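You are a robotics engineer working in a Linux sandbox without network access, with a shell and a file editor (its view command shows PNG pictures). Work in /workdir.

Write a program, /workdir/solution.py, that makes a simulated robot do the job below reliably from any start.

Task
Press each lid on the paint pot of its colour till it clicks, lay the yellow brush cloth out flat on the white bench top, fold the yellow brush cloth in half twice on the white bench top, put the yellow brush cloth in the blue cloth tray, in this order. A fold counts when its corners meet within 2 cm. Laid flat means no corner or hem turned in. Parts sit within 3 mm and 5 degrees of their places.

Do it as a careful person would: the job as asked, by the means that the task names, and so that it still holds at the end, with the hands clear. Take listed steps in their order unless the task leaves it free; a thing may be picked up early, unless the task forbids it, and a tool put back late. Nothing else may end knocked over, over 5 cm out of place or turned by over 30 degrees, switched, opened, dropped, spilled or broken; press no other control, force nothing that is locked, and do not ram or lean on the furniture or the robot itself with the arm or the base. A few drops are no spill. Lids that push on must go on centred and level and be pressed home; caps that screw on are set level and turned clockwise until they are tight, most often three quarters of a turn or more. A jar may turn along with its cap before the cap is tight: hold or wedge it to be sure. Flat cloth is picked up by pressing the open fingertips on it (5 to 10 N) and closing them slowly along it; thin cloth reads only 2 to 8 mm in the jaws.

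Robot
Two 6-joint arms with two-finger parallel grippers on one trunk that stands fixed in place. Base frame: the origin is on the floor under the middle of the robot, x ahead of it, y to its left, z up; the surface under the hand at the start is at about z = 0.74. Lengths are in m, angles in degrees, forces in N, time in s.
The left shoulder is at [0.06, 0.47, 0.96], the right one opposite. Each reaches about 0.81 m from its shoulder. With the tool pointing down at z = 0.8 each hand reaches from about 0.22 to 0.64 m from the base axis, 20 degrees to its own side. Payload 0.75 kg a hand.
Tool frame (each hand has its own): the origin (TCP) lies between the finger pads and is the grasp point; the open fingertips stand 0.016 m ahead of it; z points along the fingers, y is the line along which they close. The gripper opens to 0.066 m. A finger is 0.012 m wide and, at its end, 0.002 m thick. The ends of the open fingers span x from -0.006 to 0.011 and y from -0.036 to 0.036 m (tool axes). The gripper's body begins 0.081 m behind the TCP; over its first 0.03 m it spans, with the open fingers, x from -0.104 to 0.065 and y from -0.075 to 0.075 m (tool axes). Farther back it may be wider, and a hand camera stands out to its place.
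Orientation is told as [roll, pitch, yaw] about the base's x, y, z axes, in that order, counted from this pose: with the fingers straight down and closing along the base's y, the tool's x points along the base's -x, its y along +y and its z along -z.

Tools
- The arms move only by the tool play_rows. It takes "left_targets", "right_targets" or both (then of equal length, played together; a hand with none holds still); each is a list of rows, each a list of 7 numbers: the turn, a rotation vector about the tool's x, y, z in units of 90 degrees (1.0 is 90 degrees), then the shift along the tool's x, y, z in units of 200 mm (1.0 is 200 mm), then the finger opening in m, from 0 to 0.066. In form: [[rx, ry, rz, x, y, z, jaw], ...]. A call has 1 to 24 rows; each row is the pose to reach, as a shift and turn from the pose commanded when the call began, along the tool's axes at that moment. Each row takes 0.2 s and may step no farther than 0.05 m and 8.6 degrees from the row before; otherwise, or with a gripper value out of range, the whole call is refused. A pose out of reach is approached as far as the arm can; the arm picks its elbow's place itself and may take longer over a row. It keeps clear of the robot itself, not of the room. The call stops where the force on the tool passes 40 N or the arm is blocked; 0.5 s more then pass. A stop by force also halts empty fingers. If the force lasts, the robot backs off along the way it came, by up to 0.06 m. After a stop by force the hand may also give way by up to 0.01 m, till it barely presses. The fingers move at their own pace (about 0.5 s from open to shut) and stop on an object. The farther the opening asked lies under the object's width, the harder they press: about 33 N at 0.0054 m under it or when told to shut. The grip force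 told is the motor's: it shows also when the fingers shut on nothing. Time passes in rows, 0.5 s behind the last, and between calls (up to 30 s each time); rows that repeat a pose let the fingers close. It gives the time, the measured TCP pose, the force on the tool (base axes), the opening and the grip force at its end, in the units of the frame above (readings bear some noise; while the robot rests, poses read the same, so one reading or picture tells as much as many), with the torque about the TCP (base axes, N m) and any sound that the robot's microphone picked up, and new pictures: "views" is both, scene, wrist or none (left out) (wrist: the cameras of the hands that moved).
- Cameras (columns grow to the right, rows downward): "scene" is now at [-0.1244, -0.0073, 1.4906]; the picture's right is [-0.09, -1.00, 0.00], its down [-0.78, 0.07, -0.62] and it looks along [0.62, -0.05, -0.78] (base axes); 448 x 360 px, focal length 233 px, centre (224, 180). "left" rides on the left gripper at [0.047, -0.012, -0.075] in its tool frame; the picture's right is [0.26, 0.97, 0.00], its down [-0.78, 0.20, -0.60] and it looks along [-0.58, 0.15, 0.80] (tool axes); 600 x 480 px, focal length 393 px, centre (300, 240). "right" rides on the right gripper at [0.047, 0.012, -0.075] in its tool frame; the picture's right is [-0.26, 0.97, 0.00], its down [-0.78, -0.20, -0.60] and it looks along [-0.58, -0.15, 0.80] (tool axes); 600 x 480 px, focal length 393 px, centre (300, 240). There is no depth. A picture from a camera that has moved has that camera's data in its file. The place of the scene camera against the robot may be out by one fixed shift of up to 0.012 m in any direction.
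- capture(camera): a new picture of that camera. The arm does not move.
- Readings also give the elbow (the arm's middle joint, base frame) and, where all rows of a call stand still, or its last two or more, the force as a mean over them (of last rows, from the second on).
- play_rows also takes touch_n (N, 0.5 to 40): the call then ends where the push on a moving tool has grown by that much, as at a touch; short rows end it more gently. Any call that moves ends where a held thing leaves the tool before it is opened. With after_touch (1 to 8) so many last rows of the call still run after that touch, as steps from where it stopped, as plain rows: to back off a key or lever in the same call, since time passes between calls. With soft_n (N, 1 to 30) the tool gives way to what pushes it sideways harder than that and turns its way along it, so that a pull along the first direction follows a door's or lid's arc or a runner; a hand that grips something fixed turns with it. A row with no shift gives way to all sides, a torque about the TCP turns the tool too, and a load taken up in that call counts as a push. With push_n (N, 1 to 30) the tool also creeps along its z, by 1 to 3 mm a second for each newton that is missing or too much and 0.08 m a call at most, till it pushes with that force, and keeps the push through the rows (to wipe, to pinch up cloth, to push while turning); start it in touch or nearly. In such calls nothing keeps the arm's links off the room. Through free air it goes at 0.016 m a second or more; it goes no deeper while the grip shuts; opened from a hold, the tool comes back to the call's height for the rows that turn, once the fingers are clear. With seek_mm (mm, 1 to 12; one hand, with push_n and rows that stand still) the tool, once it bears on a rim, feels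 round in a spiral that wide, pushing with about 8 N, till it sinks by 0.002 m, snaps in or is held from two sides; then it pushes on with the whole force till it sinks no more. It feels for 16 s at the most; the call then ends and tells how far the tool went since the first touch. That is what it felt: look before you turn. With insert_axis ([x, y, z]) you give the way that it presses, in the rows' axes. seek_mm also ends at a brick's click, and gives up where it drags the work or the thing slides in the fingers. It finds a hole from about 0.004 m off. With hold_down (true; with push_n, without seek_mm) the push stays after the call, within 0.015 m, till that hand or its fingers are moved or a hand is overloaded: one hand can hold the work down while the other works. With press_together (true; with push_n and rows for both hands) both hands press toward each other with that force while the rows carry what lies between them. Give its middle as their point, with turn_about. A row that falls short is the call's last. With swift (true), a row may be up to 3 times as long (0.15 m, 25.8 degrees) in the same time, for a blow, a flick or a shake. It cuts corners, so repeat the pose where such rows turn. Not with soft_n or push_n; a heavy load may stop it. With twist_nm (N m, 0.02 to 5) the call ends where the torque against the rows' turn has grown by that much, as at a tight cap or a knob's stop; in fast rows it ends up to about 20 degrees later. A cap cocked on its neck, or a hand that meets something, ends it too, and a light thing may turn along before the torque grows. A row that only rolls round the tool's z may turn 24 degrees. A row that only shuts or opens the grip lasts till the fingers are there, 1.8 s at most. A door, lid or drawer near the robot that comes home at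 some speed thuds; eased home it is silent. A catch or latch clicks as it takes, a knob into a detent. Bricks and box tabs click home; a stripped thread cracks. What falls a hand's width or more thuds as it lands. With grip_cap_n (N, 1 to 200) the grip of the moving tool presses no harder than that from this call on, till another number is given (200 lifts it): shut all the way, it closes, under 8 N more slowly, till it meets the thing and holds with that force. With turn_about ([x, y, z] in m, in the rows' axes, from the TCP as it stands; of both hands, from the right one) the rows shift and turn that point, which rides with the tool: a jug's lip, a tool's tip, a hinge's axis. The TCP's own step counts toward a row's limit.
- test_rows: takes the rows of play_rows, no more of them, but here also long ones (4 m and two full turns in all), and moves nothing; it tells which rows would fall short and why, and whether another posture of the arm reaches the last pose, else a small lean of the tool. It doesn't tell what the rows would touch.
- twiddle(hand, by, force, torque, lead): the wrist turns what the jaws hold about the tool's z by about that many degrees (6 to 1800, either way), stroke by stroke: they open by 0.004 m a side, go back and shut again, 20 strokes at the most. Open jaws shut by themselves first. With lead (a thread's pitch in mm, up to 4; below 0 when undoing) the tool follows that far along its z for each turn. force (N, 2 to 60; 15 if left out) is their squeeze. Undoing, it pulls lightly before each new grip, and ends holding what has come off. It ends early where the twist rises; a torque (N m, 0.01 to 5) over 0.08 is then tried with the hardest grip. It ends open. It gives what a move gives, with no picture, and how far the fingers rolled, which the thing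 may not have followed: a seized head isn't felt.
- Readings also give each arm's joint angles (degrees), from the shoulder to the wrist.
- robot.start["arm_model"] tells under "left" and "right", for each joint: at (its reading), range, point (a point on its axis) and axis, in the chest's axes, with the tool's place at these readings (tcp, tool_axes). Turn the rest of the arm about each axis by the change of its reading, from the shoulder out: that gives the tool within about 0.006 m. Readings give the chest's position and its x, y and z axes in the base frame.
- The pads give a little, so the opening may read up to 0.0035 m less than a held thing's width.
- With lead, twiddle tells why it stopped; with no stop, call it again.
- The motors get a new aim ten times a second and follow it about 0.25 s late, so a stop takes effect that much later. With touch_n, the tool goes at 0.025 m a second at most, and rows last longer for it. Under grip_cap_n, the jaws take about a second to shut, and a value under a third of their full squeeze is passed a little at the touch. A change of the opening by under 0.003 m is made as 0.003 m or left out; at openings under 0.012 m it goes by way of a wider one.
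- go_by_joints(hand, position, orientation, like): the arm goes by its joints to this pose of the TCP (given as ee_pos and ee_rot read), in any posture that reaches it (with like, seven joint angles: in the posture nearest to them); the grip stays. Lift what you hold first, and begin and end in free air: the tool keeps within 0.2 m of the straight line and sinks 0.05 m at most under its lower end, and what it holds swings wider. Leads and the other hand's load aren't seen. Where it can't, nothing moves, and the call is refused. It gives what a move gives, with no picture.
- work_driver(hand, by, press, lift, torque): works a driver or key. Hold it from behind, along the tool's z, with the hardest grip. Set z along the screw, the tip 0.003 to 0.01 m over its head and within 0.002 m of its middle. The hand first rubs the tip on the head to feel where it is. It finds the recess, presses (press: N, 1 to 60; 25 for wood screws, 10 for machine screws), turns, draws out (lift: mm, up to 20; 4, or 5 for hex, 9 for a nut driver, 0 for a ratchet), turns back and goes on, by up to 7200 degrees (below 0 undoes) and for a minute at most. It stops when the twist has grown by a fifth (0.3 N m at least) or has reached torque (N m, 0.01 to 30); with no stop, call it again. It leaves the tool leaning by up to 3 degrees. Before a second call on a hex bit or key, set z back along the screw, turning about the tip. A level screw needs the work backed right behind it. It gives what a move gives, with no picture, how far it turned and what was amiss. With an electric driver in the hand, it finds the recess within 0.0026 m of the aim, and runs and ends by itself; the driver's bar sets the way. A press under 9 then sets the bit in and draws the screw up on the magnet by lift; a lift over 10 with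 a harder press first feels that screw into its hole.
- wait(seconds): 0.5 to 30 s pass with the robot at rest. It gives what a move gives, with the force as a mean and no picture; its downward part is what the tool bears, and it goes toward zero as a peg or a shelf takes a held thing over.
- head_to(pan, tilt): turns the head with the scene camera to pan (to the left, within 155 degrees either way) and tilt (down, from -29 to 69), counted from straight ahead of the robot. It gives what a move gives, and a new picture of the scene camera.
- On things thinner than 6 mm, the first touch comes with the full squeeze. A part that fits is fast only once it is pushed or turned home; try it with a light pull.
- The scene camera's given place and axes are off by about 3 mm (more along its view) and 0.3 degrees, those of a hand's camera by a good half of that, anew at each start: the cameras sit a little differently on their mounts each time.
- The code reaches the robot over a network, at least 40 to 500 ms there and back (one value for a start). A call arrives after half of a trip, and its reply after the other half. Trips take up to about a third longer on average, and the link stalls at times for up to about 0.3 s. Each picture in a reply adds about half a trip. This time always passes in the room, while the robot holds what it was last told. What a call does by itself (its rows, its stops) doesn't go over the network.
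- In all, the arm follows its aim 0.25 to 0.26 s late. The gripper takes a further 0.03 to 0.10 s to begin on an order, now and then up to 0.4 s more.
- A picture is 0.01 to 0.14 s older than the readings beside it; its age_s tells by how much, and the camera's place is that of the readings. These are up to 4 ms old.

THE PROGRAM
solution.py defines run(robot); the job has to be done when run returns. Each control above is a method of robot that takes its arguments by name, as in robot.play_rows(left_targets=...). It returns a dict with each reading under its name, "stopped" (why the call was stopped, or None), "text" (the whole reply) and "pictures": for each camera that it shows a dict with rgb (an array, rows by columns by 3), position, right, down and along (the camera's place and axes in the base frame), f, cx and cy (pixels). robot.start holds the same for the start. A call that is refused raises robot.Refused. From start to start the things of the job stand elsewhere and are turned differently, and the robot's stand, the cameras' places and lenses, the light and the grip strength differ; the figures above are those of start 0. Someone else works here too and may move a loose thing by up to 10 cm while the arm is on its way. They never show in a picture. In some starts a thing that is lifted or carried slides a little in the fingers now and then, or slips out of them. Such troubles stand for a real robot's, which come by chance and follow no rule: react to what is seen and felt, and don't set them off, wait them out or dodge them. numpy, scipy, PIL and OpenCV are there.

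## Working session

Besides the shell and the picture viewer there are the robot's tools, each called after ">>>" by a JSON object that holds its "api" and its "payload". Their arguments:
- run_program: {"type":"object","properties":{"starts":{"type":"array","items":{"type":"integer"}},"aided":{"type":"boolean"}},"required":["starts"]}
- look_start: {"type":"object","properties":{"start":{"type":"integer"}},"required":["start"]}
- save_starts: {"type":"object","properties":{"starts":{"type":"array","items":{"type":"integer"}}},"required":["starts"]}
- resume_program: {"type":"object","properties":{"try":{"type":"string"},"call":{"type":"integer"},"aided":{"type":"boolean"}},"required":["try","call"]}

Start 0 reads:
t: 0.0
left_ee_pos: [0.4224, 0.3901, 1.0227]
left_ee_rot: [0.2, 1.2, 0.0]
left_force: [-0.5, -0.4, -0.3]
left_torque: [0.01, 0.0, 0.01]
left_width: 0.0659
left_gripper_force: 0.1
left_joint angles: [12.4, 3.4, 0.0, 93.0, 0.1, 84.8, 12.3]
left_elbow: [0.135, 0.4531, 1.2557]
right_ee_pos: [0.3491, -0.038, 0.9997]
right_ee_rot: [-1.2, 0.8, 0.3]
right_force: [-0.5, -0.6, -0.1]
right_torque: [0.06, -0.02, 0.0]
right_width: 0.0659
right_gripper_force: 0.1
right_joint angles: [56.2, 36.6, 0.0, 46.8, 0.1, 98.0, 55.8]
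right_elbow: [0.186, -0.2821, 1.165]
chest position: [-0.0003, -0.0001, 0.9599]
chest axes: [[1.0, 0.0, 0.0], [0.0, 1.0, 0.0], [0.0, 0.0, 1.0]]
head pan, tilt: [-5.0, 51.6]
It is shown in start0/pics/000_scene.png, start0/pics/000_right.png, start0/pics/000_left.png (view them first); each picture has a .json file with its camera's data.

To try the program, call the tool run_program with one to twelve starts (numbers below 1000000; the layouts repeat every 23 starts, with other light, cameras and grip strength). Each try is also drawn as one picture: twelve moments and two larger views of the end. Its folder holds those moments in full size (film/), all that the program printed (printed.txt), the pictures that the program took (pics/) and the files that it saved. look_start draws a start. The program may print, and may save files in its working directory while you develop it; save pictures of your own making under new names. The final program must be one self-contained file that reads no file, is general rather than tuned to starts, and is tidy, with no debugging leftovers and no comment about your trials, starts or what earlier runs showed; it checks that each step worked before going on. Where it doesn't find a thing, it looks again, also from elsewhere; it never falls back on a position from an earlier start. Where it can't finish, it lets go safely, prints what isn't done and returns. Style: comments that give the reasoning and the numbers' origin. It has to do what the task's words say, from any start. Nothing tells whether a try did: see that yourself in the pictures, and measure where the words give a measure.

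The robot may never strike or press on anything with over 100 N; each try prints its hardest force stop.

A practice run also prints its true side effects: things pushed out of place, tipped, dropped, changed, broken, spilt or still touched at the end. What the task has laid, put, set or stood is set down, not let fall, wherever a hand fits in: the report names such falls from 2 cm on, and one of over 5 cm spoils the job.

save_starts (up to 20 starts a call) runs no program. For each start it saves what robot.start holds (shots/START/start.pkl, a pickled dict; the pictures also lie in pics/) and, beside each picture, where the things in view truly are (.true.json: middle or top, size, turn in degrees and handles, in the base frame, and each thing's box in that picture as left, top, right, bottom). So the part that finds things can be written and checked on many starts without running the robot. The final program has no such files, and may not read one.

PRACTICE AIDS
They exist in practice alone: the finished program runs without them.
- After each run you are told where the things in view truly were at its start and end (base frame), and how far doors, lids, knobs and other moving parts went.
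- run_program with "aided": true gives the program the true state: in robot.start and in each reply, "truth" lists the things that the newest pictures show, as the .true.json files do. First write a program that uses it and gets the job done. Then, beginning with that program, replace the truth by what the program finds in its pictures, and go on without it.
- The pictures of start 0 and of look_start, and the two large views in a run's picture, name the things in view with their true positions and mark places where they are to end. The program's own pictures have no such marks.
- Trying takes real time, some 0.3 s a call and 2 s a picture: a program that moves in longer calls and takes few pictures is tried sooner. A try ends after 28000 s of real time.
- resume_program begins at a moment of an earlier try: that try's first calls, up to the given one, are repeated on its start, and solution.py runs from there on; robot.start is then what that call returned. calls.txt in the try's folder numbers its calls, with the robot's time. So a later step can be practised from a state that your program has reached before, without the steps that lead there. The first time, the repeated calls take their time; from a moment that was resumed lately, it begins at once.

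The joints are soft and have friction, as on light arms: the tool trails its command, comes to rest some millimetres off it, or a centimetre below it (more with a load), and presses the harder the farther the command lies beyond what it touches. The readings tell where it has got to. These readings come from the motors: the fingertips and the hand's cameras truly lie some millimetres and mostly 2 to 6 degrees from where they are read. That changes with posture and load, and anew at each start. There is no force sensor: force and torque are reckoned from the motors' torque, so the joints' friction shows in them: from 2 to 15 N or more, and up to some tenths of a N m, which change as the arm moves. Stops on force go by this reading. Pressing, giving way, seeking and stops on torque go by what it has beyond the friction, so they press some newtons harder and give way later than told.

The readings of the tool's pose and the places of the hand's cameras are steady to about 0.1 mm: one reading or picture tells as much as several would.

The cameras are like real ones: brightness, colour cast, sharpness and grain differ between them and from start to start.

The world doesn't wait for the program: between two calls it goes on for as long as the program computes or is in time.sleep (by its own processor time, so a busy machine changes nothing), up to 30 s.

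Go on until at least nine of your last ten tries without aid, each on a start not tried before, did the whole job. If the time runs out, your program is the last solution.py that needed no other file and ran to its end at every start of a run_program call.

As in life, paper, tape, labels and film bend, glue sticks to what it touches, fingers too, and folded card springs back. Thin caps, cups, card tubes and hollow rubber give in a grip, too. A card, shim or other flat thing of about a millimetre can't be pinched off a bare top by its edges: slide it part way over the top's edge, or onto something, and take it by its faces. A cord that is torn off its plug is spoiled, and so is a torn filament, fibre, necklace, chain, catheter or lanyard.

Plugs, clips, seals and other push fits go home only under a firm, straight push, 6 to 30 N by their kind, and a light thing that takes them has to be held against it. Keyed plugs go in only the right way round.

```bash
cd /workdir; ls -laR . | head -50; cat start0/pics/*.json; nproc; free -g; python3 -V; pip list 2>/dev/null
```

```text
.:
total 16
drwxr-xr-x  4 agent agent 4096 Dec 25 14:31 .
drwxr-xr-x 22 root  root  4096 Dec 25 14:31 ..
drwxr-xr-x  2 agent agent 4096 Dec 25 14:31 pics
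drwxr-xr-x  3 agent agent 4096 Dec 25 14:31 start0

./pics:
total 8
drwxr-xr-x 2 agent agent 4096 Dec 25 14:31 .
drwxr-xr-x 4 agent agent 4096 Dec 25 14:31 ..

./start0:
total 12
drwxr-xr-x 3 agent agent 4096 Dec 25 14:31 .
drwxr-xr-x 4 agent agent 4096 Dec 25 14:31 ..
drwxr-xr-x 2 agent agent 4096 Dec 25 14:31 pics

./start0/pics:
total 948
drwxr-xr-x 2 agent agent   4096 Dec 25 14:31 .
drwxr-xr-x 3 agent agent   4096 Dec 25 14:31 ..
-rw-r--r-- 1 agent agent    198 Jan  1  1970 000_left.json
-rw-r--r-- 1 agent agent 336959 Jan  1  1970 000_left.png
-rw-r--r-- 1 agent agent    198 Jan  1  1970 000_right.json
-rw-r--r-- 1 agent agent 390231 Jan  1  1970 000_right.png
-rw-r--r-- 1 agent agent    200 Jan  1  1970 000_scene.json
-rw-r--r-- 1 agent agent 213488 Jan  1  1970 000_scene.png
{"position": [0.3777, 0.3777, 1.0991], "right": [-0.2551, 0.9669, 0.0091], "down": [0.7881, 0.2025, 0.5813], "along": [0.5602, 0.1555, -0.8136], "f": 393.1, "cx": 300.0, "cy": 240.0, "age_s": 0.045}{"position": [0.3019, -0.0243, 1.0756], "right": [0.25, 0.968, -0.0231], "down": [0.7859, -0.1888, 0.5889], "along": [0.5656, -0.1654, -0.8079], "f": 393.1, "cx": 300.0, "cy": 240.0, "age_s": 0.027}{"position": [-0.1244, -0.0073, 1.4906], "right": [-0.0878, -0.9961, 0.0], "down": [-0.7809, 0.0688, -0.6208], "along": [0.6184, -0.0545, -0.784], "f": 232.9, "cx": 224.0, "cy": 180.0, "age_s": 0.021}2
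               total        used        free      shared  buff/cache   available
Mem:               3           0           3           0           0           3
Swap:              0           0           0
Python 3.13.15
```

View /workdir/start0/pics/000_scene.png

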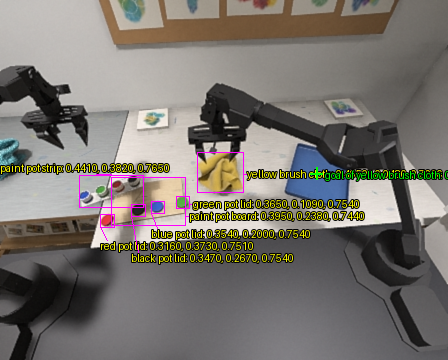

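View /workdir/start0/pics/000_right.png

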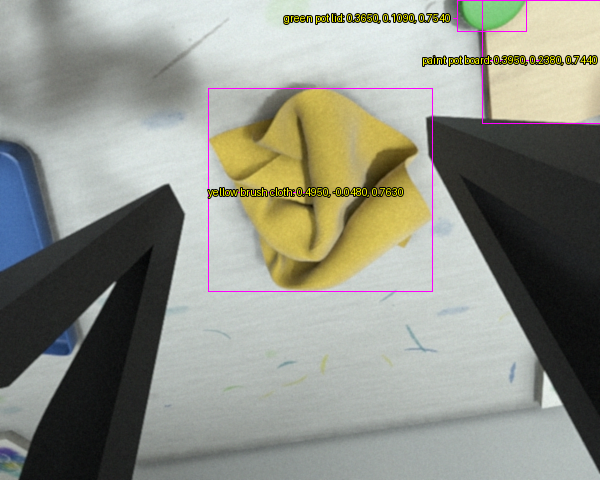

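View /workdir/start0/pics/000_left.png

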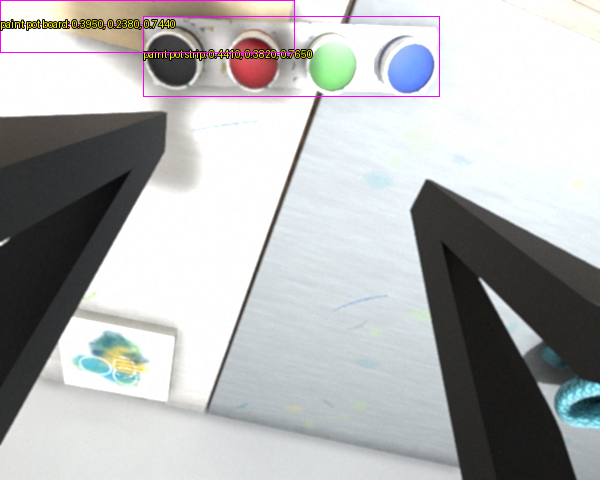

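>>> {"api": "save_starts", "payload": {"starts": [0,1,2,3,4,5,6,7,8,9,10,11,12,13,14,15,16,17,18,19]}}

```text
shots/0: start.pkl, pics/000_scene.true.json, pics/000_right.true.json, pics/000_left.true.json
shots/1: start.pkl, pics/000_scene.true.json, pics/000_right.true.json, pics/000_left.true.json
shots/2: start.pkl, pics/000_scene.true.json, pics/000_right.true.json, pics/000_left.true.json
shots/3: start.pkl, pics/000_scene.true.json, pics/000_right.true.json, pics/000_left.true.json
shots/4: start.pkl, pics/000_scene.true.json, pics/000_right.true.json, pics/000_left.true.json
shots/5: start.pkl, pics/000_scene.true.json, pics/000_right.true.json, pics/000_left.true.json
shots/6: start.pkl, pics/000_scene.true.json, pics/000_right.true.json, pics/000_left.true.json
shots/7: start.pkl, pics/000_scene.true.json, pics/000_right.true.json, pics/000_left.true.json
shots/8: start.pkl, pics/000_scene.true.json, pics/000_right.true.json, pics/000_left.true.json
shots/9: start.pkl, pics/000_scene.true.json, pics/000_right.true.json, pics/000_left.true.json
shots/10: start.pkl, pics/000_scene.true.json, pics/000_right.true.json, pics/000_left.true.json
shots/11: start.pkl, pics/000_scene.true.json, pics/000_right.true.json, pics/000_left.true.json
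shots/12: start.pkl, pics/000_scene.true.json, pics/000_right.true.json, pics/000_left.true.json
shots/13: start.pkl, pics/000_scene.true.json, pics/000_right.true.json, pics/000_left.true.json
shots/14: start.pkl, pics/000_scene.true.json, pics/000_right.true.json, pics/000_left.true.json
shots/15: start.pkl, pics/000_scene.true.json, pics/000_right.true.json, pics/000_left.true.json
shots/16: start.pkl, pics/000_scene.true.json, pics/000_right.true.json, pics/000_left.true.json
shots/17: start.pkl, pics/000_scene.true.json, pics/000_right.true.json, pics/000_left.true.json
shots/18: start.pkl, pics/000_scene.true.json, pics/000_right.true.json, pics/000_left.true.json
shots/19: start.pkl, pics/000_scene.true.json, pics/000_right.true.json, pics/000_left.true.json
```

>>> {"api": "save_starts", "payload": {"starts": [20,21,22,23,24,25,26,27,28,29,30,31,32,33,34,35,36,37,38,39]}}

```text
shots/20: start.pkl, pics/000_scene.true.json, pics/000_right.true.json, pics/000_left.true.json
shots/21: start.pkl, pics/000_scene.true.json, pics/000_right.true.json, pics/000_left.true.json
shots/22: start.pkl, pics/000_scene.true.json, pics/000_right.true.json, pics/000_left.true.json
shots/23: start.pkl, pics/000_scene.true.json, pics/000_right.true.json, pics/000_left.true.json
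shots/24: start.pkl, pics/000_scene.true.json, pics/000_right.true.json, pics/000_left.true.json
shots/25: start.pkl, pics/000_scene.true.json, pics/000_right.true.json, pics/000_left.true.json
shots/26: start.pkl, pics/000_scene.true.json, pics/000_right.true.json, pics/000_left.true.json
shots/27: start.pkl, pics/000_scene.true.json, pics/000_right.true.json, pics/000_left.true.json
shots/28: start.pkl, pics/000_scene.true.json, pics/000_right.true.json, pics/000_left.true.json
shots/29: start.pkl, pics/000_scene.true.json, pics/000_right.true.json, pics/000_left.true.json
shots/30: start.pkl, pics/000_scene.true.json, pics/000_right.true.json, pics/000_left.true.json
shots/31: start.pkl, pics/000_scene.true.json, pics/000_right.true.json, pics/000_left.true.json
shots/32: start.pkl, pics/000_scene.true.json, pics/000_right.true.json, pics/000_left.true.json
shots/33: start.pkl, pics/000_scene.true.json, pics/000_right.true.json, pics/000_left.true.json
shots/34: start.pkl, pics/000_scene.true.json, pics/000_right.true.json, pics/000_left.true.json
shots/35: start.pkl, pics/000_scene.true.json, pics/000_right.true.json, pics/000_left.true.json
shots/36: start.pkl, pics/000_scene.true.json, pics/000_right.true.json, pics/000_left.true.json
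shots/37: start.pkl, pics/000_scene.true.json, pics/000_right.true.json, pics/000_left.true.json
shots/38: start.pkl, pics/000_scene.true.json, pics/000_right.true.json, pics/000_left.true.json
shots/39: start.pkl, pics/000_scene.true.json, pics/000_right.true.json, pics/000_left.true.json
```

```bash
cd /workdir; ls shots/0 shots/0/pics; cat shots/0/pics/000_scene.true.json; python3 -c "
import pickle,numpy as np
d=pickle.load(open('shots/0/start.pkl','rb'))
for k,v in d.items():
    if k=='pictures':
        for c,p in v.items(): print(c,{a:(b if a!='rgb' else b.shape) for a,b in p.items()})
    else: print(k,repr(v))
"; python3 -c "
import numpy,scipy,cv2,PIL;print(numpy.__version__,scipy.__version__,cv2.__version__,PIL.__version__)
import matplotlib"; which gcc g++ cc
```

```text
shots/0:
pics
start.pkl

shots/0/pics:
000_left.json
000_left.png
000_left.true.json
000_right.json
000_right.png
000_right.true.json
000_scene.json
000_scene.png
000_scene.true.json
{"time_s": 0.0, "things": [{"name": "paint pot strip", "centre": [0.441, 0.382, 0.765], "size": [0.232, 0.05, 0.034], "yaw": -73.0, "tilt": 4, "foot_top_z": [0.74, 0.791], "box": [79, 175, 143, 207]}, {"name": "blue pot lid", "centre": [0.354, 0.2, 0.754], "size": [0.046, 0.046, 0.011], "yaw": 95.0, "tilt": 0, "foot_top_z": [0.749, 0.76], "box": [151, 201, 164, 213]}, {"name": "green pot lid", "centre": [0.365, 0.109, 0.754], "size": [0.046, 0.046, 0.011], "yaw": -119.0, "tilt": 0, "foot_top_z": [0.749, 0.76], "box": [176, 196, 189, 208]}, {"name": "red pot lid", "centre": [0.316, 0.373, 0.751], "size": [0.046, 0.046, 0.011], "yaw": 53.0, "tilt": 16, "foot_top_z": [0.737, 0.765], "box": [100, 214, 114, 227]}, {"name": "black pot lid", "centre": [0.347, 0.267, 0.754], "size": [0.046, 0.046, 0.011], "yaw": 95.0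, "tilt": 0, "foot_top_z": [0.749, 0.76], "box": [131, 204, 145, 216]}, {"name": "yellow brush cloth", "centre": [0.495, -0.048, 0.763], "corners": [[0.397, -0.015, 0.764], [0.417, -0.129, 0.741], [0.566, -0.107, 0.763], [0.587, 0.026, 0.747]], "top_z": 0.812, "own_corners": [[0.417, -0.129, 0.741], [0.49, -0.067, 0.741], [0.587, 0.026, 0.747], [0.415, -0.086, 0.757]], "lies_open": 0.22, "box": [197, 152, 243, 192]}, {"name": "white bench top", "top": [0.6, -0.23, 0.74], "size": [1.26, 0.779], "yaw": -90.0}, {"name": "cloth tray", "top": [0.457, -0.447, 0.744], "size": [0.224, 0.284], "yaw": -116.0}, {"name": "paint pot board", "centre": [0.395, 0.238, 0.744], "size": [0.26, 0.17, 0.009], "yaw": -85.0, "tilt": 0, "foot_top_z": [0.74, 0.749], "box": [111, 177, 185, 225]}]}stopped None
text 't: 0.0\nleft_ee_pos: [0.4224, 0.3901, 1.0227]\nleft_ee_rot: [0.2, 1.2, 0.0]\nleft_force: [-0.5, -0.4, -0.3]\nleft_torque: [0.01, 0.0, 0.01]\nleft_width: 0.0659\nleft_gripper_force: 0.1\nleft_joint angles: [12.4, 3.4, 0.0, 93.0, 0.1, 84.8, 12.3]\nleft_elbow: [0.135, 0.4531, 1.2557]\nright_ee_pos: [0.3491, -0.038, 0.9997]\nright_ee_rot: [-1.2, 0.8, 0.3]\nright_force: [-0.5, -0.6, -0.1]\nright_torque: [0.06, -0.02, 0.0]\nright_width: 0.0659\nright_gripper_force: 0.1\nright_joint angles: [56.2, 36.6, 0.0, 46.8, 0.1, 98.0, 55.8]\nright_elbow: [0.186, -0.2821, 1.165]\nchest position: [-0.0003, -0.0001, 0.9599]\nchest axes: [[1.0, 0.0, 0.0], [0.0, 1.0, 0.0], [0.0, 0.0, 1.0]]\nhead pan, tilt: [-5.0, 51.6]'
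t 0.0
left_ee_pos [0.4224, 0.3901, 1.0227]
left_ee_rot [0.2, 1.2, 0.0]
left_force [-0.5, -0.4, -0.3]
left_torque [0.01, 0.0, 0.01]
left_width 0.0659
left_gripper_force 0.1
left_joint angles [12.4, 3.4, 0.0, 93.0, 0.1, 84.8, 12.3]
left_elbow [0.135, 0.4531, 1.2557]
right_ee_pos [0.3491, -0.038, 0.9997]
right_ee_rot [-1.2, 0.8, 0.3]
right_force [-0.5, -0.6, -0.1]
right_torque [0.06, -0.02, 0.0]
right_width 0.0659
right_gripper_force 0.1
right_joint angles [56.2, 36.6, 0.0, 46.8, 0.1, 98.0, 55.8]
right_elbow [0.186, -0.2821, 1.165]
chest position [-0.0003, -0.0001, 0.9599]
chest axes [[1.0, 0.0, 0.0], [0.0, 1.0, 0.0], [0.0, 0.0, 1.0]]
head pan, tilt [-5.0, 51.6]
scene {'position': array([-0.1244, -0.0073,  1.4906]), 'right': array([-0.0878, -0.9961,  0.    ]), 'down': array([-0.7809,  0.0688, -0.6208]), 'along': array([ 0.6184, -0.0545, -0.784 ]), 'f': 232.9, 'cx': 224.0, 'cy': 180.0, 'age_s': 0.021, 'rgb': (360, 448, 3)}
right {'position': array([ 0.3019, -0.0243,  1.0756]), 'right': array([ 0.25  ,  0.968 , -0.0231]), 'down': array([ 0.7859, -0.1888,  0.5889]), 'along': array([ 0.5656, -0.1654, -0.8079]), 'f': 393.1, 'cx': 300.0, 'cy': 240.0, 'age_s': 0.027, 'rgb': (480, 600, 3)}
left {'position': array([0.3777, 0.3777, 1.0991]), 'right': array([-0.2551,  0.9669,  0.0091]), 'down': array([0.7881, 0.2025, 0.5813]), 'along': array([ 0.5602,  0.1555, -0.8136]), 'f': 393.1, 'cx': 300.0, 'cy': 240.0, 'age_s': 0.045, 'rgb': (480, 600, 3)}
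arm_model {'left': {'at': [12.39, 3.4, 0.0, 92.97, 0.06, 84.84, 12.29], 'range': [[-175.0, 175.0], [-104.0, 70.0], [0.0, 0.0], [2.0, 178.0], [-175.0, 175.0], [-105.0, 126.0], [-175.0, 175.0]], 'point': [[0.06, 0.47, -0.048], [0.06, 0.47, 0.0], [0.06, 0.47, 0.0], [0.1355, 0.4534, 0.2959], [0.3296, 0.4108, 0.2737], [0.4267, 0.3895, 0.2626], [0.4245, 0.3898, 0.1579]], 'axis': [[0.0, 0.0, -1.0], [0.2145, 0.9767, 0.0], [0.0, 0.0, 0.0], [0.2145, 0.9767, 0.0], [-0.9707, 0.2132, 0.1111], [0.2144, 0.9768, -0.0011], [0.021, -0.0035, 0.9998]], 'slides': [False, False, False, False, False, False, False], 'tcp': [0.4225, 0.3902, 0.0629], 'tool_axes': [[-0.9998, 0.0007, 0.0203], [0.0008, 1.0, 0.0035], [-0.0203, 0.0035, -0.9998]]}, 'right': {'at': [56.19, 36.65, 0.0, 46.81, 0.06, 98.02, 55.79], 'range': [[-175.0, 175.0], [-104.0, 70.0], [0.0, 0.0], [2.0, 178.0], [-175.0, 175.0], [-105.0, 126.0], [-175.0, 175.0]], 'point': [[0.06, -0.47, -0.0481], [0.06, -0.47, 0.0], [0.06, -0.47, 0.0], [0.1862, -0.2815, 0.2052], [0.2968, -0.1164, 0.228], [0.3521, -0.0339, 0.2394], [0.3505, -0.0361, 0.1347]], 'axis': [[0.0, 0.0, 1.0], [-0.8309, 0.5564, 0.0], [0.0, 0.0, 0.0], [-0.8309, 0.5564, 0.0], [0.5528, 0.8255, 0.114], [-0.831, 0.5563, 0.0011], [-0.0152, -0.0208, -0.9997]], 'slides': [False, False, False, False, False, False, False], 'tcp': [0.3491, -0.038, 0.0397], 'tool_axes': [[-0.9999, -0.0061, 0.0146], [-0.0064, 0.9998, -0.0207], [-0.0144, -0.0208, -0.9997]]}}
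2.3.5 1.16.1 4.12.0 12.3.0Traceback (most recent call last):
  File "<string>", line 3, in <module>
    import matplotlib
ModuleNotFoundError: No module named 'matplotlib'
which: no gcc in (/usr/local/sbin:/usr/local/bin:/usr/sbin:/usr/bin:/sbin:/bin)
which: no g++ in (/usr/local/sbin:/usr/local/bin:/usr/sbin:/usr/bin:/sbin:/bin)
which: no cc in (/usr/local/sbin:/usr/local/bin:/usr/sbin:/usr/bin:/sbin:/bin)
```

```bash
cd /workdir; mkdir -p dev; python3 -c "
import pickle,numpy as np,cv2
for g in range(3):
    ims=[]
    for s in range(g*9,g*9+9):
        d=pickle.load(open(f'shots/{s}/start.pkl','rb'))
        im=d['pictures']['scene']['rgb'][:,:,::-1].copy()
        im=cv2.resize(im,None,fx=1.4,fy=1.4,interpolation=cv2.INTER_CUBIC)
        cv2.putText(im,str(s),(5,25),0,0.9,(0,0,255),2)
        ims.append(im)
    cv2.imwrite(f'dev/m{g}.png',np.vstack([np.hstack(ims[i*3:i*3+3]) for i in range(3)]))
"
```

```text
(no output)
```

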